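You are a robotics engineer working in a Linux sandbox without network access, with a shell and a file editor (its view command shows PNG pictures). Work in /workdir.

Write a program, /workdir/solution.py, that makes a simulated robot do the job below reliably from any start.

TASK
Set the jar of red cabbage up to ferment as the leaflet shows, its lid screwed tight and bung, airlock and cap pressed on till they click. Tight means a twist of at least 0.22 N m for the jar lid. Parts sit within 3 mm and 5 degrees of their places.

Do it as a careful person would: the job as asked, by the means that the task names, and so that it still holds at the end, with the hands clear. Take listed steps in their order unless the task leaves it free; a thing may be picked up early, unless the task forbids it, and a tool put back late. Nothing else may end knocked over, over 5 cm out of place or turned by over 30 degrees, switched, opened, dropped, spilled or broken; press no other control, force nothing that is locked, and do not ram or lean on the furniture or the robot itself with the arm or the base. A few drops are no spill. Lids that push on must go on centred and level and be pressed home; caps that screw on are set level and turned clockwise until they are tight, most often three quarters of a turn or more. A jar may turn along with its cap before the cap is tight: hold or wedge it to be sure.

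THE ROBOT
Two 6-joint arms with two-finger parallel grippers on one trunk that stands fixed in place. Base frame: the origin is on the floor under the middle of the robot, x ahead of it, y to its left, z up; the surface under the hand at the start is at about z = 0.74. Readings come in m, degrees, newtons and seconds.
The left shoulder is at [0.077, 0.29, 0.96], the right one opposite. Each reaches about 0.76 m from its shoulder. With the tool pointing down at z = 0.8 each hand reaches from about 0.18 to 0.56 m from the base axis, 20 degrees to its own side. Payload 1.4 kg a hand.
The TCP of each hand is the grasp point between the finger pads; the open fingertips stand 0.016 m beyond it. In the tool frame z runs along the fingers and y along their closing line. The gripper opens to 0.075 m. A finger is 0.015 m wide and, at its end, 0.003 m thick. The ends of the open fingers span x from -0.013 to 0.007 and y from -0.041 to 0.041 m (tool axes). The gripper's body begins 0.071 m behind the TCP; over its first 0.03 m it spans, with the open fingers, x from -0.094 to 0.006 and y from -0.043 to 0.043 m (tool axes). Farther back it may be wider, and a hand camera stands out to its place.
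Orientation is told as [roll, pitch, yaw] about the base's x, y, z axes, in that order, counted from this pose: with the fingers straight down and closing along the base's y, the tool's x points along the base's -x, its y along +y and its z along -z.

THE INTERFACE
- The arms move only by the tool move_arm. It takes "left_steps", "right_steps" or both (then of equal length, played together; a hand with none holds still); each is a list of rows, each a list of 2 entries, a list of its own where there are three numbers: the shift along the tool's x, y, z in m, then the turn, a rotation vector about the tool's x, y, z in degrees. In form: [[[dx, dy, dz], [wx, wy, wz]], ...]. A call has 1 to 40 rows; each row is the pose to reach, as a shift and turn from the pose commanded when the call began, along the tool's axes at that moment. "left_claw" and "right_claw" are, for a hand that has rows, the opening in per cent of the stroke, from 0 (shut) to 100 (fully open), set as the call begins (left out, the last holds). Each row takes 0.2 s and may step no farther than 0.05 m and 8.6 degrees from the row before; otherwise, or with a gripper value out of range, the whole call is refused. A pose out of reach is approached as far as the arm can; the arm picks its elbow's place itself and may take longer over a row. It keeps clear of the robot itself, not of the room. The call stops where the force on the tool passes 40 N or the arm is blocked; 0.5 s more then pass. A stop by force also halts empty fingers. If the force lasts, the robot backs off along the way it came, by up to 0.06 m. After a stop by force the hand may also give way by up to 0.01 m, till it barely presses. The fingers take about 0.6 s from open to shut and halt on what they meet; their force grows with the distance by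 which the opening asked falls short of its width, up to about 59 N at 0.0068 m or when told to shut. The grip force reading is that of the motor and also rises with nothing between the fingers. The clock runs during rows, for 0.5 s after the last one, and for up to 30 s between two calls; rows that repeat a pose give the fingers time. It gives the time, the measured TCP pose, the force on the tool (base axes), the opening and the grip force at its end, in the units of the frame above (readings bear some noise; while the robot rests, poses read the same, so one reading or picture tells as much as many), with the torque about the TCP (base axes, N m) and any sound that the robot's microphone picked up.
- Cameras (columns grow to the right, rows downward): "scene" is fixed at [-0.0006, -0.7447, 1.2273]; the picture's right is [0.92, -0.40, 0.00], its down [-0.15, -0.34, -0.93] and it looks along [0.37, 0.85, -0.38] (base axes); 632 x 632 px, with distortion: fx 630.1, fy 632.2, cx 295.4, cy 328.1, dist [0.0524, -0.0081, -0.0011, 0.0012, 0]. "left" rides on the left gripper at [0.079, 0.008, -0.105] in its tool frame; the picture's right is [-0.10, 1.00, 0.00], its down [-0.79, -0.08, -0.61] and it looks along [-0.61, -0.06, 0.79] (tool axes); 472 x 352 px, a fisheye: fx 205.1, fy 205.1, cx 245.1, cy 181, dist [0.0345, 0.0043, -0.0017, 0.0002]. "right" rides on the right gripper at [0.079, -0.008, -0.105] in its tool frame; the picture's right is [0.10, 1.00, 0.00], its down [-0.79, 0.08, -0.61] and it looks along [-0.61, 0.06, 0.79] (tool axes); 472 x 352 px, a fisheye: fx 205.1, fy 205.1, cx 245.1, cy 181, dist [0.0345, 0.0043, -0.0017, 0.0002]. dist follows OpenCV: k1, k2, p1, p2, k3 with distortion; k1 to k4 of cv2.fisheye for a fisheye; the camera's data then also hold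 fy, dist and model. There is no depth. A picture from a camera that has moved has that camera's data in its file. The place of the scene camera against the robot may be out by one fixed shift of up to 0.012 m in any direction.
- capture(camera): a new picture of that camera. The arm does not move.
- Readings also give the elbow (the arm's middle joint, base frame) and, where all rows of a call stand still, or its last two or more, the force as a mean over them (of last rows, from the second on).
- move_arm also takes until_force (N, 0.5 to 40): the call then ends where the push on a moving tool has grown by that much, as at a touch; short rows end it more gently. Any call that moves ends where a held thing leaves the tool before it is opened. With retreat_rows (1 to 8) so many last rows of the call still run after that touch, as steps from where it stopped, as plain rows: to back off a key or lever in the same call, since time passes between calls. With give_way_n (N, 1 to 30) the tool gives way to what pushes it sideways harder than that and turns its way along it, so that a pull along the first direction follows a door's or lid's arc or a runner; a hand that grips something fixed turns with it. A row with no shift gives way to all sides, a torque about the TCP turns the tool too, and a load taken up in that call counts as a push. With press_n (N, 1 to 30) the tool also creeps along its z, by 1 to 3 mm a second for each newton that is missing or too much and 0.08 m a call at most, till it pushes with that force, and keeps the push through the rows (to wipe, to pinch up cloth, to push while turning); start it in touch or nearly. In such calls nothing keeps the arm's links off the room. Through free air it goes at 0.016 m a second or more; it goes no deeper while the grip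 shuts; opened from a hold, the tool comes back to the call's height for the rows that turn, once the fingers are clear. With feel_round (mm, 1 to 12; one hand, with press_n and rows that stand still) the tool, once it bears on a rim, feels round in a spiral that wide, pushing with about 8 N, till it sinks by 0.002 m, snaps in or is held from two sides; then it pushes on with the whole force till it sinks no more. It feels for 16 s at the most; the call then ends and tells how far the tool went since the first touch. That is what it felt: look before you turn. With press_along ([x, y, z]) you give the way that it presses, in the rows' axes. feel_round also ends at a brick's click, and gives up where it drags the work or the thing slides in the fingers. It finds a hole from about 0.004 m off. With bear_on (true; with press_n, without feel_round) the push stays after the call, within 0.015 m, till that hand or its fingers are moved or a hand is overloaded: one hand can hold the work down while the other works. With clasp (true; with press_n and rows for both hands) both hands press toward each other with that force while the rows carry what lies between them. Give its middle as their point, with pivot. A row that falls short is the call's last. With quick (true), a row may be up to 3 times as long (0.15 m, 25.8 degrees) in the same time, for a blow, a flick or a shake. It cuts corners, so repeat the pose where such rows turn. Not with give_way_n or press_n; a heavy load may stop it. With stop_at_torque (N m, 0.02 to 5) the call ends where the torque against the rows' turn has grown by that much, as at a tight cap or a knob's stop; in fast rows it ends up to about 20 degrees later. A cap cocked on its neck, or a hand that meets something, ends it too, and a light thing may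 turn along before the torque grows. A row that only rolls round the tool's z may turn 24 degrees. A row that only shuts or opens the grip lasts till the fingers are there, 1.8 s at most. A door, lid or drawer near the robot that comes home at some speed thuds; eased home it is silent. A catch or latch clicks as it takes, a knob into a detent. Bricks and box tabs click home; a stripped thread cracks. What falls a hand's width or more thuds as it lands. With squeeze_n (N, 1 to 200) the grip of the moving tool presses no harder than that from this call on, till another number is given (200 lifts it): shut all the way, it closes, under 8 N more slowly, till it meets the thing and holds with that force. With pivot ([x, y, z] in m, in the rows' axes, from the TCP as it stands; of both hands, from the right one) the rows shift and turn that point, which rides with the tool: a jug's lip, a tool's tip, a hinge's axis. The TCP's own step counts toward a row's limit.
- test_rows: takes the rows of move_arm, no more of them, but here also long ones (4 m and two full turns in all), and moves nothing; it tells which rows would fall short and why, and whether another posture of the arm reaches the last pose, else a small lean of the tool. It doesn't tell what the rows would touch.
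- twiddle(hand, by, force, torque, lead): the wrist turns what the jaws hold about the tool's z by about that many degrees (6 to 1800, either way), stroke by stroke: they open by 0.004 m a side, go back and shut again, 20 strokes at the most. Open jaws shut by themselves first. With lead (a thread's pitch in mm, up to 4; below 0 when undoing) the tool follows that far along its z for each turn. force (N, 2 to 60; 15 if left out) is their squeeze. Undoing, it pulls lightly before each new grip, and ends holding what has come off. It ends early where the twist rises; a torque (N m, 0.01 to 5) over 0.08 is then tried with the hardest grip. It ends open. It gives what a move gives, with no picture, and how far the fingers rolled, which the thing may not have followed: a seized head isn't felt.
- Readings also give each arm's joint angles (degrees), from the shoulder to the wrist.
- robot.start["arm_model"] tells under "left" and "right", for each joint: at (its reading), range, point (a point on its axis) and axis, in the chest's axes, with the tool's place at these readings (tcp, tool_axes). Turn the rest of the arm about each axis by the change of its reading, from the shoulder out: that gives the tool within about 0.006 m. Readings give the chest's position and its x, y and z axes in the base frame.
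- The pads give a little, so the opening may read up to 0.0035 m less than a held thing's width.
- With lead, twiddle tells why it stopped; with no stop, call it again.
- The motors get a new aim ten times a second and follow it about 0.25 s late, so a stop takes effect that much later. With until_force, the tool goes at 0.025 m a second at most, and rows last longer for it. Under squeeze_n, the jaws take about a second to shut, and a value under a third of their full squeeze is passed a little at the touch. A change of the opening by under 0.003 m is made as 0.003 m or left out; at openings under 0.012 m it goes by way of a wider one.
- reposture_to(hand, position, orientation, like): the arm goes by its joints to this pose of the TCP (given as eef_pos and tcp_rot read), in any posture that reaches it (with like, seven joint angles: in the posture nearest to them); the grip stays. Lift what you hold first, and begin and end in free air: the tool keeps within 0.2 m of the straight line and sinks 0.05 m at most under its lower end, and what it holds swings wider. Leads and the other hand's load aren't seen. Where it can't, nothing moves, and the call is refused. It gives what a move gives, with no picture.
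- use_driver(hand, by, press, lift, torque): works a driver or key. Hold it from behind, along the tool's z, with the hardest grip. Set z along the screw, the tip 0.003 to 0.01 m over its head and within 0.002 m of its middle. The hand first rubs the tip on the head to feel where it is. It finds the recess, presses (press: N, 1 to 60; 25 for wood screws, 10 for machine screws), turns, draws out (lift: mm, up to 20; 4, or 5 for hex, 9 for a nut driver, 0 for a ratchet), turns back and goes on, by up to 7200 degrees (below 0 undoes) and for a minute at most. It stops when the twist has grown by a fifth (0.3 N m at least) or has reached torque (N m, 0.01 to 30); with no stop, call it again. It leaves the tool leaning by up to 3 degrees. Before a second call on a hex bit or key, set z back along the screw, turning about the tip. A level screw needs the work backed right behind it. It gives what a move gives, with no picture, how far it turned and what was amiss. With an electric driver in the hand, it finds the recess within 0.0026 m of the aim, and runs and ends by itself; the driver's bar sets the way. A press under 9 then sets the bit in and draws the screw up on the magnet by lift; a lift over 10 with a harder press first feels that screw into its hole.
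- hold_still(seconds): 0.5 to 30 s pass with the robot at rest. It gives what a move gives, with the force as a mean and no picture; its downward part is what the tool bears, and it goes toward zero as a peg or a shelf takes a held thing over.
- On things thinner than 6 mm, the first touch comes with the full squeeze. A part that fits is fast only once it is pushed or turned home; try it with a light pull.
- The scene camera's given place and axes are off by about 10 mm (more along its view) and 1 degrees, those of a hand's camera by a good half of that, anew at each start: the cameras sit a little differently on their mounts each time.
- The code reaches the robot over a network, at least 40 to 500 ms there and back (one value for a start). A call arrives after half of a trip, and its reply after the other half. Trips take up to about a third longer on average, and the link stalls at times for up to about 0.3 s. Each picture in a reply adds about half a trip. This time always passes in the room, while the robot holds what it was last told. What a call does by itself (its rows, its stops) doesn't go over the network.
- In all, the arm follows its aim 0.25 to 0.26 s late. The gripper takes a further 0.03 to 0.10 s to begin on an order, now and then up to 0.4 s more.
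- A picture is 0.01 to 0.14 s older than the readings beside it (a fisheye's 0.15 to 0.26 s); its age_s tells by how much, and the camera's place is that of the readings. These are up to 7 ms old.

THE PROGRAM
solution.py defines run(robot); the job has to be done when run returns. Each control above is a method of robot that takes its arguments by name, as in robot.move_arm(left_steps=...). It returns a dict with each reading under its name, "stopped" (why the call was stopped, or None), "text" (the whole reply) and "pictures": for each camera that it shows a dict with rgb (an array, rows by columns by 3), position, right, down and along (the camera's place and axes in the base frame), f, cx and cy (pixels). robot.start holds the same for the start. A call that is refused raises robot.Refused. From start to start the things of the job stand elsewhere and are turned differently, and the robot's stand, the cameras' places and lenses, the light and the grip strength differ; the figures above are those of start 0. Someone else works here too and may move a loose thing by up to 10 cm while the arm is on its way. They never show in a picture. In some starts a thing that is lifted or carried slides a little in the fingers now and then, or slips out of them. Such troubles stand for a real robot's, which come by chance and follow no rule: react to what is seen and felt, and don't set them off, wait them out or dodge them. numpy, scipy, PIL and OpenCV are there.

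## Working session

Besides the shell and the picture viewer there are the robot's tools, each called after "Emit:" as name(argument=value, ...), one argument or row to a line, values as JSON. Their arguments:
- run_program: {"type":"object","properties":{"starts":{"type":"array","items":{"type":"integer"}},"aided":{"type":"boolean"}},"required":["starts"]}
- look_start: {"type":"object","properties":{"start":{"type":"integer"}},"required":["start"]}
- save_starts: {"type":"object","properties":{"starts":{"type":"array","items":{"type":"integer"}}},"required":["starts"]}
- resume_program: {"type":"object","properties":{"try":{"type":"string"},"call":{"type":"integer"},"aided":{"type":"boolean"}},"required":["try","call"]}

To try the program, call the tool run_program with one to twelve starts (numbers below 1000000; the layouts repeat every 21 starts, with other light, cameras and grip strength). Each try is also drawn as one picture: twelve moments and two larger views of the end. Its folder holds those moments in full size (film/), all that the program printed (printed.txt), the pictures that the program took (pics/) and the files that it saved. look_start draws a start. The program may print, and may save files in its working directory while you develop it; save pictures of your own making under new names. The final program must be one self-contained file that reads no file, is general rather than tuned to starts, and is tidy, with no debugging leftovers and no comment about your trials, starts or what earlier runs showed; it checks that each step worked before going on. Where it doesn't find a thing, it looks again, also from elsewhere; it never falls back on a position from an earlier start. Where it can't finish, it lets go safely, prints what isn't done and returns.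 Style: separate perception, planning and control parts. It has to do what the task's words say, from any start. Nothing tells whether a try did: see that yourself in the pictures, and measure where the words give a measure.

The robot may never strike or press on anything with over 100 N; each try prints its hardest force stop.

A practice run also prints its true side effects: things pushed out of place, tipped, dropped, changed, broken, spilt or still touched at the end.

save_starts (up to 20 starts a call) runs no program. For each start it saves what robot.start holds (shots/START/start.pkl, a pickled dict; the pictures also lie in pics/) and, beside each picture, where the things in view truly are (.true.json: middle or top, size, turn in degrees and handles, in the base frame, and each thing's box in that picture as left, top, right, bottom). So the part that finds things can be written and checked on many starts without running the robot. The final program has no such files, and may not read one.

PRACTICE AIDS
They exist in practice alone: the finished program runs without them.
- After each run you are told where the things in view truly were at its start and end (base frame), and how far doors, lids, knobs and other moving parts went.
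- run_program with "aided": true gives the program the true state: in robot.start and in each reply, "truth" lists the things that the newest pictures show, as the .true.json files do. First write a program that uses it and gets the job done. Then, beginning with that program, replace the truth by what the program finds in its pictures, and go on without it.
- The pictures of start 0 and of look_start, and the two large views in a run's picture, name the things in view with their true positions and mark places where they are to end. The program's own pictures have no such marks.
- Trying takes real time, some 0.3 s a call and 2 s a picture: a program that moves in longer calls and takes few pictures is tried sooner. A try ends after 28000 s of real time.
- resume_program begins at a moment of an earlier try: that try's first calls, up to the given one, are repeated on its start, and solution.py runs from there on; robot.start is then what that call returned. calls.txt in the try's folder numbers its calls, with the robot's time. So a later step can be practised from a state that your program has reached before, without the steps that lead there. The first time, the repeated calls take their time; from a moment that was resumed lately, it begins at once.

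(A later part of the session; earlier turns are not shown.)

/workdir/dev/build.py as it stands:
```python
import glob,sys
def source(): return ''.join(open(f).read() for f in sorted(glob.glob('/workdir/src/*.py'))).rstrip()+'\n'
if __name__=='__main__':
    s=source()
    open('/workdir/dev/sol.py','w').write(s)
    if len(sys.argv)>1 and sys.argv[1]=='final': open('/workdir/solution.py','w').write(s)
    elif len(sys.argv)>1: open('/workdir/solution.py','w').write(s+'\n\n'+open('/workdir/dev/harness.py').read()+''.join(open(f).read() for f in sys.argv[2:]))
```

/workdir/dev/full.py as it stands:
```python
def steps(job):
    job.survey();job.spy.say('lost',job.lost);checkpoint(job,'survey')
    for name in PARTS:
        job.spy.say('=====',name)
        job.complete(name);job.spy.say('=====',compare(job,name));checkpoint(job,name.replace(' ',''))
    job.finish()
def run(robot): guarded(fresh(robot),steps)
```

```bash
cd /workdir && cat src/50_task*
```

```text
# =============================================================================
# The task
# =============================================================================

# Poses to survey the table from, for the left arm: bearing and distance from its base, height, twist, tilt.
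SURVEY_POSES = np.array([(-35, 0.22, 1.03, -30, 0), (-25, 0.30, 1.04, 0, 10), (-10, 0.40, 1.05, 35, 25),
                         (10, 0.28, 1.03, -40, 8), (30, 0.22, 1.03, 0, 5)])
# What is added to them from one search to the next, so that each looks from elsewhere.
SURVEY_CHANGES = np.array([(0, 0, 0, 0, 0), (-8, 0.05, 0.02, 15, 5), (12, 0.08, 0.03, -20, 15),
                           (-12, 0.0, -0.03, -25, 5)])

# What each part goes onto, and heights of its bottom over the table: where it first meets that,
# where it has surely gone in, where the hand must be able to take it, and where it ends.
Fit = namedtuple("Fit", "base entry inside lowest rest")
FITS = {
    "grid": Fit("jar", 0.150, 0.140, 0.100, 0.100),
    "weight 1": Fit("grid", 0.146, 0.136, 0.134, 0.104),
    "weight 2": Fit("grid", 0.146, 0.136, 0.134, 0.120),
    "lid": Fit("jar", 0.150, 0.1465, 0.1385, 0.1385),
    "bung": Fit("lid", 0.1715, 0.1685, 0.157, 0.157),
    "airlock": Fit("bung", 0.187, 0.181, 0.165, 0.165),
    "float": Fit("airlock", 0.245, 0.235, 0.226, 0.198),
    "cap": Fit("airlock", 0.245, 0.241, 0.232, 0.232),
}
PUSH_FITS = ("bung", "airlock", "cap")
STANDOFF = 0.022
ATTEMPTS = 5
DRAG_FORCE, HARDEST_PUSH = 2.5, 32
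THREAD_PITCH, THREAD_TURN = 0.004, 720 * DEG
CLOSING_TORQUE, TIGHT_TORQUE = 0.12, 0.37
LID_LIFT = 0.008


def survey_joints(side, bearing, distance, height, twist, tilt):
    bearing, twist = MIRROR[side] * bearing * DEG, MIRROR[side] * twist * DEG
    place = np.r_[ARM_BASE[side][:2] + distance * np.array([np.cos(bearing), np.sin(bearing)]), height]
    return solve_joints(side, pose(hand_rotation(bearing + twist, tilt * DEG), place))


def is_gripped(kind, width):
    return 0.75 * GRIPS[kind].width - 2 * MM < width < GRIPS[kind].width + 3 * MM


class Job:
    def __init__(self, robot):
        self.world = World()
        self.rig = Rig(robot, self.world)
        self.first = self.rig.moment_of({side: robot.start["pictures"][side] for side in SIDES})
        self.stack, self.fastened, self.lost, self.searched = ["jar"], set(), set(), set()
        self.cameras, self.searches = SIDES, 0

    # ---- looking

    def scan(self):
        """Pictures of the table from several poses of each free hand."""
        rig, moments = self.rig, []
        free = [side for side in SIDES if self.world.held_by(side) is None]
        for side in free[::-1][:len(free) - 1]:
            rig.park(side)
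        for side in free:
            for values in SURVEY_POSES + SURVEY_CHANGES[self.searches % len(SURVEY_CHANGES)]:
                q = survey_joints(side, *values)
                if joint_room(q) > 0 and rig.room(side).clearance(q)[0] > 0.02:
                    rig.travel(side, q, STROKE)
                    moments.append(rig.capture(side))
            rig.park(side)
        self.searches += 1
        return moments

    def survey(self):
        rig, world = self.rig, self.world
        moments = [self.first] + self.scan()
        for side in SIDES:
            views = [moment.views[side] for moment in moments if side in moment.views]
            world.mounts[side] = calibrate_mount(views, rig.width(side), rig.given_mounts[side])
        build_map(world, moments)
        self.locate(moments)

    def loose_things(self):
        """The things that should be standing or lying on the table."""
        taken = self.stack[1:] + [self.world.held_by(side) for side in SIDES]
        return [name for name in ("jar",) + PARTS if name not in taken]

    def locate(self, moments):
        """Find the loose things that these pictures don't show where they were thought to be."""
        world = self.world
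        views = [view for moment in moments for view in moment.views.values()]
        for name in self.loose_things():
            if sum(moment.shows(name) for moment in moments) < 2:
                T = find_on_table(world, name, views)
                if T is not None and name == "jar" and name in world.things:
                    world.slide(self.stack, 10 * MM, (T - world.things[name].pose)[:3, 3] * [1, 1, 0])
                elif T is not None:
                    world.put(name, T, spread_on_table(T, 10))
        world.observe(moments)
        self.lost = {name for name in self.loose_things() if not any(moment.shows(name) for moment in moments)}

    def find(self, name):
        """Search the table for a thing if it has been lost from sight."""
        if name in self.lost:
            moments = self.scan()
            self.world.observe(moments)
            self.locate(moments)
            self.searched.add(name)
        if name in self.lost:
            raise Trouble(f"the {name} can't be found")

    def look(self, *cameras):
        """Take pictures and refine the estimates, allowing for a slide of what the hands hold."""
        world = self.world
        moment = self.rig.capture(*(cameras or self.cameras))
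        for side, view in moment.views.items():
            if name := world.held_by(side):
                world.follow_slide(name, view, GRIPS[world.things[name].kind].height)
        world.observe([moment])
        self.lost.update(name for name in self.loose_things()[1:] if moment.misses(name))
        return moment

    def sight(self, name, deviation, *cameras):
        """Look, and make sure that a thing is about where it was thought to be."""
        group = self.stack if name in self.stack else [name]
        self.world.slide(group, deviation)
        moment = self.look(*cameras)
        name = group[0]
        self.lost.discard(name)
        if any(moment.shows(member) for member in group):
            return
        doubtful = name not in self.searched and (name != "jar" or moment.misses(name))
        if doubtful or self.world.has_moved(name, moment):
            self.lost.add(name)
            raise Trouble(f"the {name} isn't where it was")

    def post_observer(self, side, name):
        """Have the other hand's camera watch a part's place from the side, if it can."""
        rig, other, fit = self.rig, other_side(side), FITS[name]
        rig.opening[other] = STROKE
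        view = plan_view(rig.room(other), self.seat(name, fit.entry)[:3, 3],
                         heading_of(rig.tool(side)[:3, 1]) + np.pi / 2, 0 if name in PARTS[4:] else fit.entry)
        self.cameras = (side,)
        if view is not None:
            rig.go(other, view, STROKE)
            self.cameras = SIDES

    # ---- picking up

    def seat(self, name, height):
        base = self.world.things[FITS[name].base]
        return standing(carry(base.pose, UP * height_of(base.kind)), TABLE_Z + height)

    def lifts(self, name):
        fit = FITS[name]
        return np.linspace(0, fit.entry + STANDOFF - fit.lowest, 3)

    def grasp(self, name, side, hand):
        """Close in on a thing by sight and shut the fingers on it."""
        rig, world = self.rig, self.world
        thing = world.things[name]
        grip = GRIPS[thing.kind]
        hold = inverse(thing.pose) @ hand
        lift = UP * pick_lift(thing.kind, thing.pose)
        rig.park(other_side(side))
        rig.go(side, shifted(hand, lift), open_width(thing.kind, thing.pose))
        self.sight(name, 4 * MM, side)
        rig.line(side, shifted(thing.pose @ hold, lift / 3))
        self.sight(name, 0.0, side)
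        rig.settle(side, thing.pose @ hold, 1.2 * MM)
        if not is_gripped(thing.kind, rig.shut(side, grip.squeeze)):
            raise Trouble(f"the fingers missed the {name}")
        world.grip(name, side, rig.q, grip.height)

    def drag(self, name):
        """Pull a thing nearer with the shut fingertips resting on it."""
        rig, world, thing = self.rig, self.world, self.world.things[name]
        plan = plan_drag(world, name)
        if plan is None:
            raise Trouble(f"the {name} is out of reach")
        side, expected = plan.side, thing.pose[:3, 3]
        rig.park(other_side(side))
        rig.go(side, shifted(plan.hand, 0.03 * UP), 0.0)
        self.sight(name, 4 * MM, side)
        hand = shifted(plan.hand, thing.pose[:3, 3] - expected)
        rig.settle(side, shifted(hand, 5 * MM * UP), 1.5 * MM, FINGERTIP)
        shifts = np.r_[np.zeros(3), np.linspace(0, 1, 12)][:, None] * plan.shift
        rig.lead(side, [rig.loaded_joints(side, shifted(hand, shift), FINGERTIP, -DRAG_FORCE * UP) for shift in shifts])
        rig.lead(side, rig.way_to(side, world.joints_for(side, shifted(hand, plan.shift + 0.03 * UP))))
        world.put(name, shifted(thing.pose, plan.shift), spread_on_table(thing.pose, 10))
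        self.sight(name, 0.0, side)

    def take(self, name):
        """Get a part into a hand in such a way that it can be fitted."""
        for _ in range(4):
            thing = self.world.things[name]
            plan = plan_pick(self.world, name, self.seat(name, FITS[name].lowest), self.lifts(name))
            if plan is None:
                self.drag(name)
                continue
            lift = pick_lift(thing.kind, thing.pose)
            self.grasp(name, plan.side, plan.hand)
            self.withdraw(plan.side, lift)
            self.look(plan.side)
            if plan.relay is None:
                return
            self.put_down(name, plan.relay)
        raise Trouble(f"the {name} can't be gripped in a useful way")

    # ---- carrying and putting down

    def hand_for(self, name, seat):
        """Tool pose near the present one at which a held thing is on the seat."""
        now = self.rig.pose_of(name)
        return pose(swing(now[:3, 2], seat[:3, 2]) @ now[:3, :3], seat[:3, 3]) @ inverse(self.world.things[name].pose)

    def hover(self, name, seat, lifts):
        """The easiest tool pose that has a held thing over a seat, by the last of the lifts."""
        thing = self.world.things[name]
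        hand = plan_place(self.rig.room(thing.holder, laden=False), thing.pose, seat, lifts)
        if hand is None:
            raise Trouble(f"the {name} can't be brought there as it is held")
        return shifted(hand, UP * lifts[-1])

    def release(self, name, deviations, rest=None):
        thing = self.world.things[name]
        side = thing.holder
        self.world.let_go(name, self.rig.q, deviations, rest)
        self.rig.open(side, GRIPS[thing.kind].width + 2 * RELEASE_PLAY)

    def withdraw(self, side, height=0.04):
        self.rig.line(side, shifted(self.rig.tool(side), UP * height))

    def put_down(self, name, spot):
        rig, thing = self.rig, self.world.things[name]
        side = thing.holder
        rig.go(side, self.hover(name, spot, (0, 0.04)))
        self.look(side)
        rig.line(side, self.hand_for(name, shifted(spot, 5 * MM * UP)))
        rig.line(side, self.hand_for(name, shifted(spot, -1 * MM * UP)))
        self.release(name, spread_on_table(spot, 3), spot)
        self.withdraw(side, pick_lift(thing.kind, spot))
        self.sight(name, 0.0, side)

    def bring(self, name):
        """Carry a part over the jar, stopping short of it to see that it is still there."""
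        rig, side = self.rig, self.world.things[name].holder
        hand = self.hover(name, self.seat(name, FITS[name].lowest), self.lifts(name))
        short = shifted(hand, 0.04 * UP - 0.07 * outward(side, hand))
        rig.go(side, short if np.isfinite(rig.room(side).strain(short)) else hand)
        self.sight("jar", 4 * MM, side)
        rig.go(side, self.hover(name, self.seat(name, FITS[name].lowest), self.lifts(name)))
        self.post_observer(side, name)
        self.sight("jar", 2 * MM)

    # ---- fitting

    def offset(self, name):
        """Where the bottom of a part is: sideways from its place, and over the table."""
        return self.rig.pose_of(name)[:3, 3] - self.seat(name, 0)[:3, 3]

    def line_up(self, name, height):
        thing = self.world.things[name]
        for _ in range(3):
            self.rig.settle(thing.holder, self.hand_for(name, self.seat(name, height)), point=thing.pose[:3, 3])
            self.look()
            if length(self.offset(name)[:2]) < 0.9 * MM:
                break

    def is_in(self, name):
        self.look()
        return self.offset(name)[2] < (FITS[name].entry + FITS[name].inside) / 2 + 0.3 * MM

    def enter(self, name):
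        """Line a held part up over its place and lower it till it has gone in."""
        rig, fit, thing = self.rig, FITS[name], self.world.things[name]
        rig.sounds = ""
        for _ in range(5):
            self.line_up(name, fit.entry + 4 * MM)
            rig.line(thing.holder, self.hand_for(name, self.seat(name, fit.inside - 1.5 * MM)), step=3 * MM)
            if self.is_in(name):
                return
            if name in PUSH_FITS:
                rig.press(thing.holder, thing.pose[:3, 3], 3, self.offset(name)[2] - fit.inside + 1 * MM)
                if self.is_in(name):
                    return
            self.withdraw(thing.holder, 6 * MM)
            self.world.loosen(name, IN_HAND_SPREAD, GRIPS[thing.kind].height)
        raise Trouble(f"the {name} doesn't go in")

    def lower(self, name):
        """Take a part that has gone in as far down as the fingers have room, and centre it there."""
        rig, fit = self.rig, FITS[name]
        thing = self.world.things[name]
        room = rig.room(thing.holder, laden=False)
        room.opening = GRIPS[thing.kind].width + 2 * RELEASE_PLAY
        heights = np.arange(max(self.offset(name)[2], fit.rest + 2 * MM), fit.rest + 1.5 * MM, -1 * MM)
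        hands = np.array([self.hand_for(name, self.seat(name, height)) for height in heights])
        q = self.world.joints_for(thing.holder, hands)
        free = ((room.clearance(q) > 2 * MM) & (joint_room(q) > 0)) | (heights > fit.lowest - 1.5 * MM)
        hand = hands[np.cumprod(free).sum() - 1]
        rig.line(thing.holder, hand, step=6 * MM)
        rig.settle(thing.holder, hand, point=middle_of(thing.kind, thing.pose))

    def leave(self, name, height):
        """Let go of a part that stays on the jar at this height, and take the hand away."""
        world, fit = self.world, FITS[name]
        side = world.things[name].holder
        self.release(name, spread(1, 1, 1))
        world.attach(name, fit.base, height, spread(0.5, 1, 0.5))
        if name not in self.stack:
            self.stack.append(name)
        self.withdraw(side, max(0.04, fit.entry - fit.lowest))

    def press_home(self, name):
        """Press a held part down till it clicks or the arm can do no more, and let go of it."""
        rig, thing, rest = self.rig, self.world.things[name], FITS[name].rest
        force = 0.0
        try:
            rig.shut(thing.holder, 40)
            force = rig.press(thing.holder, thing.pose[:3, 3], HARDEST_PUSH, self.offset(name)[2] - rest + 5 * MM)
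        finally:
            if rig.snapped() or force >= HARDEST_PUSH:
                self.fastened.add(name)
            self.leave(name, rest if name in self.fastened else max(self.offset(name)[2], rest))

    def press_again(self, name):
        plan = plan_press(self.world, name)
        if plan is None:
            raise Trouble(f"the {name} can't be gripped again")
        self.grasp(name, plan.side, plan.hand)
        self.rig.sounds = ""
        self.press_home(name)
        self.post_observer(plan.side, name)
        if name not in self.fastened:
            raise Trouble(f"the {name} didn't click")

    # ---- the lid

    def on_knob(self, heading, tilt, rise=0.0):
        lid = self.world.things["lid"].pose
        return standing(lid[:2, 3], lid[2, 3] + rise) @ hand_on("lid", heading, tilt)

    def turn_lid(self, stroke, torques):
        """One clockwise stroke, which adds its readings to torques. Returns whether the lid is tight.

        Once the twist rises, the hand bears down on the jar so that this doesn't turn along.
        """
        rig, (side, tilt, first, last) = self.rig, stroke
        heading, twist = first, 0.0

        def rise(heading):
            return THREAD_PITCH * (heading - first) / (2 * np.pi)

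        while heading > last + 1 * DEG and twist < TIGHT_TORQUE:
            closing = twist > CLOSING_TORQUE
            sweep = min(heading - last, (15 if not closing else 3 if twist < 0.3 else 2) * DEG)
            path = [rig.loaded_joints(side, self.on_knob(a, tilt, rise(a)), GRASP_POINT, -UP * (12 if closing else 3))
                    for a in np.linspace(heading, heading - sweep, 4)]
            rig.lead(side, rig.way_to(side, path[0]) + path[1:])
            heading -= sweep
            torques.append(rig.reply[side + "_ft_torque"][2])
            twist = min(torques[-1] - np.median(torques), np.inf if closing else TIGHT_TORQUE - 0.01)
        tight = twist >= TIGHT_TORQUE
        unloaded = self.on_knob(heading + 3 * DEG * tight, tilt, rise(heading))
        rig.lead(side, rig.way_to(side, self.world.joints_for(side, unloaded)))
        rig.open(side, KNOB_OPENING)
        self.world.slide(["lid"], 0.0, UP * rise(heading))
        return tight

    def screw_lid(self):
        rig, world = self.rig, self.world
        stroke = plan_stroke(world, self.seat("lid", FITS["lid"].rest))
        if stroke is None:
            raise Trouble("no hand can turn the lid")
        side, tilt, first, last = stroke
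        rig.park(other_side(side))
        rig.go(side, self.on_knob(first, tilt, 0.03), KNOB_OPENING)
        self.sight("lid", 4 * MM, side)
        rig.line(side, self.on_knob(first, tilt, LID_LIFT))
        torques = [0.0] * 3
        for _ in range(int(1.4 * THREAD_TURN / (first - last)) + 2):
            world.loosen("lid", spread(0.1, 1.5, 0.1))
            self.sight("lid", 2 * MM, side)
            rig.settle(side, self.on_knob(first, tilt), 1.2 * MM)
            if not is_gripped("lid", rig.shut(side, GRIPS["lid"].squeeze)):
                raise Trouble("the fingers missed the lid's knob")
            if self.turn_lid(stroke, torques):
                self.fastened.add("lid")
                self.withdraw(side)
                return self.post_observer(side, "lid")
            self.withdraw(side, LID_LIFT)
            headings = np.linspace(last, first, int((first - last) / (6 * DEG)) + 2)
            rig.follow(side, world.joints_for(side, self.on_knob(headings, tilt, LID_LIFT)))
        raise Trouble("the lid doesn't get tight")

    # ---- the steps

    def check(self, name):
        """Make sure by eye that a part sits on the jar, low enough and level."""
        world, fit = self.world, FITS[name]
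        if name == "float":
            world.set_looks(name, "sunk float")
        world.slide(self.stack, 2 * MM)
        world.attach(name, fit.base, fit.rest, spread(0.5 if name in self.fastened else 1.5, 3, 2))
        seen = self.look().shows(name)
        high, tilt = self.offset(name)[2] - fit.rest, angle_between(world.things[name].pose[:3, 2], UP)
        if seen and (high > 3 * MM or tilt > 5 * DEG):
            self.fastened.discard(name)
            raise Trouble(f"the {name} sits {high / MM:.0f} mm high and {tilt / DEG:.0f} degrees askew")
        if not seen and name not in self.fastened:
            moments = self.scan()
            T = find_on_table(world, name, [view for moment in moments for view in moment.views.values()])
            if T is not None:
                self.stack.remove(name)
                world.put(name, T, spread_on_table(T, 10))
                world.set_looks(name, world.things[name].kind)
                raise Trouble(f"the {name} has fallen off the jar")
        world.attach(name, fit.base, fit.rest, spread(0.3 if name in self.fastened else 1.0, 0.5, 0.3))
        if name in ("weight 2", "float"):
            for hidden in ("grid", "weight 1", "weight 2", name):
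                world.set_looks(hidden)

    def fit(self, name):
        """Do what is left to do for one part."""
        self.find("jar")
        if name not in self.stack:
            self.find(name)
            if self.world.things[name].holder is None:
                self.take(name)
            self.bring(name)
            self.enter(name)
            if name in PUSH_FITS:
                self.press_home(name)
            elif name == "lid":
                self.leave(name, FITS[name].inside)
            else:
                self.lower(name)
                self.leave(name, FITS[name].rest)
        if name == "lid" and name not in self.fastened:
            self.screw_lid()
        if name in PUSH_FITS and name not in self.fastened:
            self.press_again(name)
        self.check(name)

    def recover(self):
        """Get both hands into free air, and note what they have lost."""
        rig, world = self.rig, self.world
        for side in SIDES:
            with suppress(Trouble):
                rig.relax(side)
                name = world.held_by(side)
                if name and not is_gripped(world.things[name].kind, rig.width(side)):
                    world.let_go(name, rig.q, spread(1, 1, 1), standing((0, 0)))
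                    self.lost.add(name)
                if world.held_by(side) is None and rig.opening[side] == 0:
                    rig.open(side, min(rig.width(side) + 0.016, STROKE))
                if rig.room(side).clearance(rig.q[side])[0] < 0.03:
                    self.withdraw(side, 0.05)

    def complete(self, name):
        self.searched = set()
        for _ in range(ATTEMPTS):
            try:
                return self.fit(name)
            except Trouble as trouble:
                print(f"Fitting the {name}: {trouble}.")
                self.recover()
        raise Trouble(f"the {name} could not be fitted")

    def finish(self):
        """Put down what the hands still hold and take them away from the work."""
        rig, world = self.rig, self.world
        for side in SIDES:
            name = world.held_by(side)
            for spot in relay_spots(world, name) if name else ():
                with suppress(Trouble):
                    self.put_down(name, spot)
                if world.held_by(side) is None:
                    break
        for side in SIDES + SIDES:
            with suppress(Trouble):
                rig.park(side)


def run(robot):
    job, left = Job(robot), list(PARTS)
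    try:
        job.survey()
        while left:
            job.complete(left[0])
            left.pop(0)
    except Trouble as trouble:
        print(f"Giving up, as {trouble}. Not fitted: {', '.join(left)}.")
    job.finish()
```

```bash
cd /workdir && cat dev/harness.py dev/tr.py dev/replay.py; python3 dev/build.py dev dev/full.py
```

```text
# ---------------------------------------------------------------- dev harness
import pickle as _pk, sys as _sys, traceback as _tb, time as _time
np.set_printoptions(precision=1,suppress=True,linewidth=200)
_NM={'pickle weight':'weight','jar lid':'lid','rubber bung':'bung','airlock float':'float','airlock cap':'cap','pickling jar':'jar','pressing grid':'grid','airlock':'airlock','airlock stand':'stand','leaflet':'leaflet'}
class Spy:
    def __init__(s,robot):
        s._r=robot;s.start=robot.start;s.Refused=robot.Refused;s.n=0;s.log=[('start',{},robot.start)];s.f=open('trace.txt','w');s.truth=robot.start.get('truth');s.looks=[];s.events=[]
    def say(s,*a):
        print(*a,file=s.f,flush=True)
    def __getattr__(s,name):
        fn=getattr(s._r,name)
        def call(**kw):
            r=fn(**kw);s.n+=1;s.log.append((name,kw,r));s.truth=r.get('truth',s.truth)
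            if name=='capture': s.say('#%d capture %s'%(s.n,kw['camera']));return r
            sd='left' if 'left_steps' in kw or kw.get('hand')=='left' else 'right'
            rows=kw.get(sd+'_steps');o={k:(np.round(v,2).tolist() if not isinstance(v,str) else v) for k,v in kw.items() if not k.endswith('_steps')}
            extra={k:v for k,v in r.items() if not k.startswith(('left','right','chest')) and k not in('t','text','pictures','truth','stopped')}
            s.say('#%d t%.0f %s %s n%d d%s %s -> p%s F%s M%s w%.1f g%.0f %s %s'%(s.n,r['t'],name[:4],sd[0],len(rows or []),np.array(rows[-1][0])*1000 if rows else '',o or '',np.array(r[sd+'_eef_pos'])*1000,np.array(r.get(sd+'_mean force',r[sd+'_force'])),r[sd+'_ft_torque'],r[sd+'_grip_width']*1000,r[sd+'_grasp_force'],'STOP '+str(r['stopped']) if r['stopped'] else '',extra or ''))
            return r
        return call
    def close(s):
        _pk.dump(s.log,open('log.pkl','wb'));_pk.dump(s.looks,open('looks.pkl','wb'));_pk.dump(s.events,open('events.pkl','wb'))
def state_of(job):
    w=job.world
    d={k:v for k,v in w.__dict__.items() if k!='things'}
    d['things']={n:dict(t.__dict__) for n,t in w.things.items()}
    return _pk.loads(_pk.dumps(dict(world=d,rig={k:v for k,v in job.rig.__dict__.items() if k in('opening','white','given_mounts')},job={k:v for k,v in job.__dict__.items() if k not in('world','rig','first','spy')})))
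def world_from(d,w=None):
    w=w or World();w.__dict__.update(_pk.loads(_pk.dumps(d)));th=w.things;w.things={}
    for n,x in th.items():
        t=Thing(x['kind'],x['pose']);t.__dict__.update(x);w.things[n]=t
    return w
def checkpoint(job,tag):
    _pk.dump(state_of(job),open('state_%s.pkl'%tag,'wb'));job.spy.say('== checkpoint',tag,job.spy.n)
def restore(robot,path):
    st=_pk.load(open('/workdir/runs/'+path,'rb'));spy=Spy(robot)
    pics=_pk.load(open('/workdir/shots/0/start.pkl','rb'))['pictures']
    spy.start=dict(robot.start,pictures=pics)
    job=Job(spy);job.spy=spy;job.lost=set();job.searched=set();world_from(st['world'],job.world);job.rig.__dict__.update(st['rig']);job.__dict__.update(st['job']);job.rig._note(robot.start);job.rig.aim=dict(job.rig.read)
    return job
def fresh(robot):
    spy=Spy(robot);job=Job(spy);job.spy=spy;return job
def true_of(job,name):
    if not job.spy.truth or name not in job.world.things: return None
    k=job.world.things[name].kind;m=middle_of(k,job.rig.pose_of(name))
    c=[x for x in job.spy.truth if _NM.get(x['name'])==k]
    return min(c,key=lambda x:np.linalg.norm(np.array(x['centre'])-m)) if c else None
def compare(job,name,ref='jar'):
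    a,b=true_of(job,name),true_of(job,ref)
    if a is None or b is None: return name+' no truth'
    T=job.rig.pose_of(name);est=(middle_of(job.world.things[name].kind,T)-job.rig.pose_of(ref)[:3,3])*1000
    tr=(np.array(a['centre'])-np.r_[b['centre'][:2],b['foot_top_z'][0]])*1000
    return '%s true%s tilt%s est%s tilt%.1f err%s'%(name,tr,a['tilt'],est,angle_between(T[:3,2],UP)/DEG,est-tr)
_DEPTH=[0]
def _wrap(name):
    fn=getattr(World,name)
    def f(self,*a,**k):
        job=_JOB[0]
        if job is not None and not _DEPTH[0]: job.spy.events.append((name,job.spy.n,_pk.loads(_pk.dumps((a,k)))))
        _DEPTH[0]+=1
        try: return fn(self,*a,**k)
        finally: _DEPTH[0]-=1
    setattr(World,name,f)
for _n in('put','loosen','grip','let_go','attach','slide','set_looks'): _wrap(_n)
_capture=Rig.capture
def _spy_capture(self,*c):
    m=_capture(self,*c);m.n=self.robot.n;m.white=dict(self.white);return m
Rig.capture=_spy_capture
_observe=World.observe
def _spy_observe(self,moments,*a,**k):
    job=_JOB[0]
    if job is not None: job.spy.events.append(('observe',job.spy.n,[dict(n=getattr(m,'n',0),q=m.q,cams=list(m.views),white=getattr(m,'white',dict(job.rig.white))) for m in moments]))
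    if job is None or len(moments)>1: return _observe(self,moments,*a,**k)
    before=state_of(job)['world'];r=_observe(self,moments,*a,**k);m=moments[0]
    job.spy.looks.append(dict(n=job.spy.n,q=m.q,cams=list(m.views),white=dict(job.rig.white),before=before,after=state_of(job)['world']))
    job.spy.say('   seen',' '.join('%s.%s:%d/%d'%(c[0],n.replace('weight ','w') if k!='cabbage' else 'cab',v[1],v[0]) for (c,n,k),v in m.counts.items() if v[0]>15))
    for n,t in self.things.items():
        if t.holder: job.spy.say('   held',compare(job,n),'inhand',carry(t.pose,UP*GRIPS[t.kind].height)*1000,'sd',self.doubt(n)[:3]*1000)
    if _sys._getframe(2).f_code.co_name=='check': job.spy.say('   check',compare(job,job.stack[-1]),m.shares(job.stack[-1]))
    return r
World.observe=_spy_observe
def _tell(cls,name):
    fn=getattr(cls,name)
    def f(self,*a,**k):
        if _JOB[0] is not None: _JOB[0].spy.say('--',name,*[x for x in a if isinstance(x,str)])
        return fn(self,*a,**k)
    setattr(cls,name,f)
for _n in('scan','drag','put_down','press_again','grasp','bring','enter','press_home','screw_lid','recover'): _tell(Job,_n)
_tell(World,'has_moved')
_fs=World.follow_slide
def _spy_fs(self,name,view,height):
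    a=self.things[name].pose;_DEPTH[0]+=1
    try: _fs(self,name,view,height)
    finally: _DEPTH[0]-=1
    b=self.things[name].pose
    if a is not b and _JOB[0] is not None: _JOB[0].spy.say('   slid',(carry(b,UP*height)-carry(a,UP*height))*1000,twist_between(a,b)[4]/DEG)
World.follow_slide=_spy_fs
_JOB=[None]
def guarded(job,fn):
    _JOB[0]=job
    try: fn(job)
    except Trouble as t: print('GAVE UP',t);job.finish()
    except Exception: _tb.print_exc(limit=-3,file=_sys.stdout)
    finally: job.spy.close()

_print=print
def print(*a,**k):
    _print(*a,**k)
    if _JOB[0] is not None and 'file' not in k: _JOB[0].spy.say('!!',*a)
import sys,pickle
run,name=sys.argv[1],sys.argv[2];a,b=(int(x) for x in sys.argv[3:5]) if len(sys.argv)>3 else (0,9999)
log=pickle.load(open(f'/workdir/runs/{run}/log.pkl','rb'));last=None
for n,(nm,kw,r) in enumerate(log):
    if a<=n<=b and 'truth' in r:
        t=[(x['centre'],x['yaw'],x['tilt']) for x in r['truth'] if any(k in x['name'] for k in name.split(',')) and (name!='airlock' or x['name']==name)]
        if t and t!=last: print(n,t);last=t
"""Replay the estimator over a run's pictures; report errors of held/checked things against their base."""
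import sys,pickle,os
os.environ['OMP_NUM_THREADS']='1';os.environ['OPENBLAS_NUM_THREADS']='1'
sys.path.insert(0,'/workdir/dev')
from ov import *
import sol
cv2.setNumThreads(1)
NM={'pickle weight':'weight','jar lid':'lid','rubber bung':'bung','airlock float':'float','airlock cap':'cap','pickling jar':'jar','pressing grid':'grid','airlock':'airlock','airlock stand':'stand'}
def build(log,d):
    views={}
    for k,c in enumerate(d['cams'][::-1]):
        v=View(log[d['n']-k][2]['pictures'][c] if d['n'] else log[0][2]['pictures'][c]);v.balance(d['white'].get(c,np.array([200.,190,165])));views[c]=v
    m=Moment(d['q'],{c:views[c] for c in d['cams']});m.n=d['n'];return m
def truth_of(truth,w,q,name):
    k=w.things[name].kind;m=middle_of(k,w.pose_of(name,q));c=[x for x in truth if NM.get(x['name'])==k]
    return min(c,key=lambda x:np.linalg.norm(np.array(x['centre'])-m)) if c else None
def replay(run,hook=None,policy=None):
    log=pickle.load(open(f'/workdir/runs/{run}/log.pkl','rb'));ev=pickle.load(open(f'/workdir/runs/{run}/events.pkl','rb'))
    st=pickle.load(open(f'/workdir/runs/{run}/state_survey.pkl','rb'));w=world_from(st['world'])
    n0=int([l for l in open(f'/workdir/runs/{run}/trace.txt') if l.startswith('== checkpoint survey')][0].split()[-1])
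    out=[];last=None;skip=False
    for name,n,a in ev:
        if n<=n0: continue
        if name=='observe':
            if not a or (last==n and len(a)==1): continue
            last=n;ms=[build(log,d) for d in a]
            for c,v in ms[0].views.items():
                nm=w.held_by(c)
                if nm and len(ms)==1:
                    h=GRIPS[w.things[nm].kind].height;T0=w.things[nm].pose;w.follow_slide(nm,v,h);T1=w.things[nm].pose
                    if T1 is not T0 and SLID[0]: print('   slid',run,n,nm,(carry(T1,UP*h)-carry(T0,UP*h))*1000,round(twist_between(T0,T1)[4]/DEG))
            w.observe(ms)
            if len(ms)==1:
                truth=sum((log[n-k][2].get('truth',[]) for k in range(len(ms[0].views))),[])
                if hook: hook(w,ms[0],truth,out)
        elif name=='put' and len(a[0])>3: continue
        elif name=='loosen' and w.things[a[0][0]].holder and run<'022': continue
        elif policy and policy(w,name,a[0],n): continue
        else: getattr(w,name)(*a[0],**a[1])
    return out
def errors(w,m,truth,out):
    for name,t in w.things.items():
        if not t.holder or len(m.views)<2: continue
        base=FITS[name].base;a,b=truth_of(truth,w,m.q,name),truth_of(truth,w,m.q,base)
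        if a is None or b is None: continue
        T=w.pose_of(name,m.q);est=middle_of(t.kind,T)-middle_of(w.things[base].kind,w.things[base].pose);tr=np.array(a['centre'])-np.array(b['centre'])
        if length(tr[:2])>0.01: continue
        e=(est-tr)*1000;e[2]=(middle_of(t.kind,T)[2]-a['centre'][2])*1000
        f=unit(w.tool(t.holder,m.q[t.holder])[:3,0]*[-1,-1,0]);out.append((m.n,name,e[:2]@f[:2],np.cross(f,e)[2],e[2],angle_between(T[:3,2],UP)/DEG,a['tilt']))
def summary(res):
    from collections import defaultdict
    by=defaultdict(list)
    for run,out in res.items():
        per=defaultdict(list)
        for o in out: per[o[1]].append(o[2:])
        for k,v in per.items(): by[k.split()[0]].append(np.r_[np.mean(v[-3:],0)[:3],np.mean([abs(x[3]-x[4]) for x in v[-3:]])])
    tot=[]
    for k,v in by.items():
        v=np.array(v);r=np.hypot(v[:,0],v[:,1]);tot+=list(r)
        print('%-8s n%2d fwd %+.2f±%.2f side %+.2f±%.2f z %+.2f±%.2f tilt %.1f max %.1f | rms %.2f max %.2f'%(k,len(v),v[:,0].mean(),v[:,0].std(),v[:,1].mean(),v[:,1].std(),v[:,2].mean(),v[:,2].std(),v[:,3].mean(),v[:,3].max(),np.sqrt((r**2).mean()),r.max()))
    print('all rms %.3f'%np.sqrt(np.mean(np.square(tot))))
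def one(run): return replay(run,errors,POLICY[0])
POLICY=[None];SLID=['-s' in sys.argv]
def bench(runs,policy=None,show=False):
    from multiprocessing import Pool
    POLICY[0]=policy
    with Pool(min(len(runs),os.cpu_count())) as p: res=dict(zip(runs,p.map(one,runs,1)))
    if show:
        for r,out in res.items():
            for o in out: print(r,o[0],o[1],np.round(o[2:],1))
    summary(res);return res
if __name__=='__main__': bench([a for a in sys.argv[1:] if a[0]!='-'],show='-v' in sys.argv)
```

Emit:
run_program(
  starts=[3,5,13,12],
  aided=true,
)

```text
start 3: the program ran to its end; ended at 739 s after 508 calls; force stops 0; side effects: none; picture: runs/022_start3/film.png
truly, at the start (base frame, m): pickling jar middle [0.618, 0.075, 0.815], turned -15.0 degrees; pressing grid middle [0.358, 0.093, 0.763], turned 58.0 degrees; pickle weight middle [0.444, 0.023, 0.748], turned 36.0 degrees; pickle weight middle [0.478, 0.196, 0.748], turned -151.0 degrees; airlock float middle [0.212, -0.263, 0.758], turned -147.0 degrees; jar lid middle [0.58, 0.297, 0.756], turned 28.0 degrees; rubber bung middle [0.5, -0.072, 0.755], turned -124.0 degrees; airlock middle [0.48, -0.275, 0.757], turned -25.0 degrees; airlock cap middle [0.342, -0.22, 0.748], turned -119.0 degrees; airlock stand middle [0.385, -0.145, 0.752], turned -135.0 degrees
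truly, at the end (base frame, m): pickling jar middle [0.616, 0.077, 0.815], turned -21.0 degrees; pressing grid middle [0.617, 0.077, 0.863], turned 67.0 degrees; pickle weight middle [0.618, 0.077, 0.868], turned 44.0 degrees; pickle weight middle [0.617, 0.077, 0.852], turned -160.0 degrees; airlock float middle [0.617, 0.076, 0.956], turned -62.0 degrees; jar lid middle [0.616, 0.077, 0.895], turned -3.0 degrees; rubber bung middle [0.616, 0.077, 0.912], turned -107.0 degrees; airlock middle [0.616, 0.077, 0.945], turned -150.0 degrees; airlock cap middle [0.616, 0.077, 0.98], turned -79.0 degrees; cactus middle [0.355, -0.609, 0.82], turned 179.0 degrees; succulent middle [0.121, -0.842, 0.792], turned 95.0 degrees

start 5: the program ran to its end; ended at 417 s after 217 calls; force stops 0; side effects: none; picture: runs/022_start5/film.png
truly, at the start (base frame, m): pickling jar middle [0.554, 0.067, 0.815], turned -150.0 degrees; pressing grid middle [0.43, 0.221, 0.763], turned -107.0 degrees; pickle weight middle [0.578, 0.206, 0.748], turned -27.0 degrees; pickle weight middle [0.395, 0.098, 0.748], turned -40.0 degrees; airlock float middle [0.456, -0.154, 0.758], turned -88.0 degrees; jar lid middle [0.526, 0.43, 0.756], turned -150.0 degrees; rubber bung middle [0.481, -0.315, 0.755], turned 139.0 degrees; airlock middle [0.629, -0.088, 0.757], turned -40.0 degrees; airlock cap middle [0.422, -0.018, 0.748], turned -106.0 degrees; airlock stand middle [0.575, -0.13, 0.752], turned -90.0 degrees
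truly, at the end (base frame, m): pickling jar middle [0.554, 0.067, 0.815], turned -150.0 degrees; pressing grid middle [0.555, 0.067, 0.863], turned -122.0 degrees; pickle weight middle [0.631, 0.129, 0.748], turned -32.0 degrees; pickle weight middle [0.555, 0.068, 0.852], turned -36.0 degrees; airlock float middle [0.456, -0.154, 0.758], turned -88.0 degrees; jar lid middle [0.526, 0.43, 0.756], turned -150.0 degrees; rubber bung middle [0.481, -0.315, 0.755], turned 139.0 degrees; airlock middle [0.629, -0.088, 0.757], turned -40.0 degrees; airlock cap middle [0.422, -0.018, 0.748], turned -106.0 degrees
Fitting the weight 2: the weight 2 isn't where it was.
Fitting the weight 2: the weight 2 isn't where it was.
Fitting the weight 2: the weight 2 isn't where it was.
Fitting the weight 2: the weight 2 isn't where it was.
Fitting the weight 2: the weight 2 isn't where it was.
GAVE UP the weight 2 could not be fitted

start 13: the program ran to its end; ended at 447 s after 231 calls; force stops 0; side effects: none; picture: runs/022_start13/film.png
truly, at the start (base frame, m): pickling jar middle [0.38, 0.05, 0.815], turned 150.0 degrees; pressing grid middle [0.521, 0.168, 0.763], turned -156.0 degrees; pickle weight middle [0.785, 0.253, 0.748], turned 175.0 degrees; pickle weight middle [0.568, -0.007, 0.748], turned -146.0 degrees; airlock float middle [0.221, -0.223, 0.758], turned 164.0 degrees; jar lid middle [0.69, 0.066, 0.756], turned 172.0 degrees; rubber bung middle [0.341, -0.384, 0.755], turned -138.0 degrees; airlock middle [0.509, -0.184, 0.757], turned 152.0 degrees; airlock cap middle [0.472, -0.065, 0.748], turned 143.0 degrees; airlock stand middle [0.385, -0.216, 0.752], turned -135.0 degrees; leaflet middle [0.71, -0.254, 0.873], turned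 -145.0 degrees
truly, at the end (base frame, m): pickling jar middle [0.38, 0.05, 0.815], turned 150.0 degrees; pressing grid middle [0.379, 0.053, 0.863], turned 174.0 degrees; pickle weight middle [0.768, 0.251, 0.748], turned 170.0 degrees; pickle weight middle [0.379, 0.053, 0.852], turned -126.0 degrees; airlock float middle [0.221, -0.223, 0.758], turned 164.0 degrees; jar lid middle [0.69, 0.066, 0.756], turned 172.0 degrees; rubber bung middle [0.341, -0.384, 0.755], turned -138.0 degrees; airlock middle [0.509, -0.184, 0.757], turned 152.0 degrees; airlock cap middle [0.472, -0.065, 0.748], turned 143.0 degrees; cactus middle [0.354, -0.68, 0.82], turned 179.0 degrees; airlock stand middle [0.385, -0.216, 0.752], turned -135.0 degrees
Fitting the weight 2: the weight 2 isn't where it was.
Fitting the weight 2: the weight 2 isn't where it was.
Fitting the weight 2: the weight 2 isn't where it was.
Fitting the weight 2: the weight 2 isn't where it was.
Fitting the weight 2: the weight 2 isn't where it was.
GAVE UP the weight 2 could not be fitted

start 12: the program ran to its end; ended at 877 s after 468 calls; force stops 0; side effects: none; picture: runs/022_start12/film.png
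truly, at the start (base frame, m): pickling jar middle [0.512, 0.078, 0.815], turned 105.0 degrees; pressing grid middle [0.434, 0.31, 0.763], turned 11.0 degrees; pickle weight middle [0.453, 0.2, 0.748], turned -101.0 degrees; pickle weight middle [0.624, 0.454, 0.748], turned 35.0 degrees; airlock float middle [0.457, -0.214, 0.758], turned -101.0 degrees; jar lid middle [0.48, 0.49, 0.756], turned 174.0 degrees; rubber bung middle [0.369, 0.072, 0.755], turned 146.0 degrees; airlock middle [0.645, -0.011, 0.757], turned 97.0 degrees; airlock cap middle [0.447, -0.079, 0.748], turned 27.0 degrees
truly, at the end (base frame, m): pickling jar middle [0.513, 0.081, 0.815], turned 90.0 degrees; pressing grid middle [0.512, 0.082, 0.863], turned -29.0 degrees; pickle weight middle [0.511, 0.083, 0.852], turned -131.0 degrees; pickle weight middle [0.512, 0.082, 0.868], turned -25.0 degrees; airlock float middle [0.513, 0.082, 0.956], turned -77.0 degrees; jar lid middle [0.513, 0.081, 0.895], turned 100.0 degrees; rubber bung middle [0.513, 0.081, 0.912], turned 150.0 degrees; airlock middle [0.513, 0.081, 0.945], turned -160.0 degrees; airlock cap middle [0.513, 0.081, 0.98], turned 42.0 degrees
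Fitting the airlock: the airlock isn't where it was.
```

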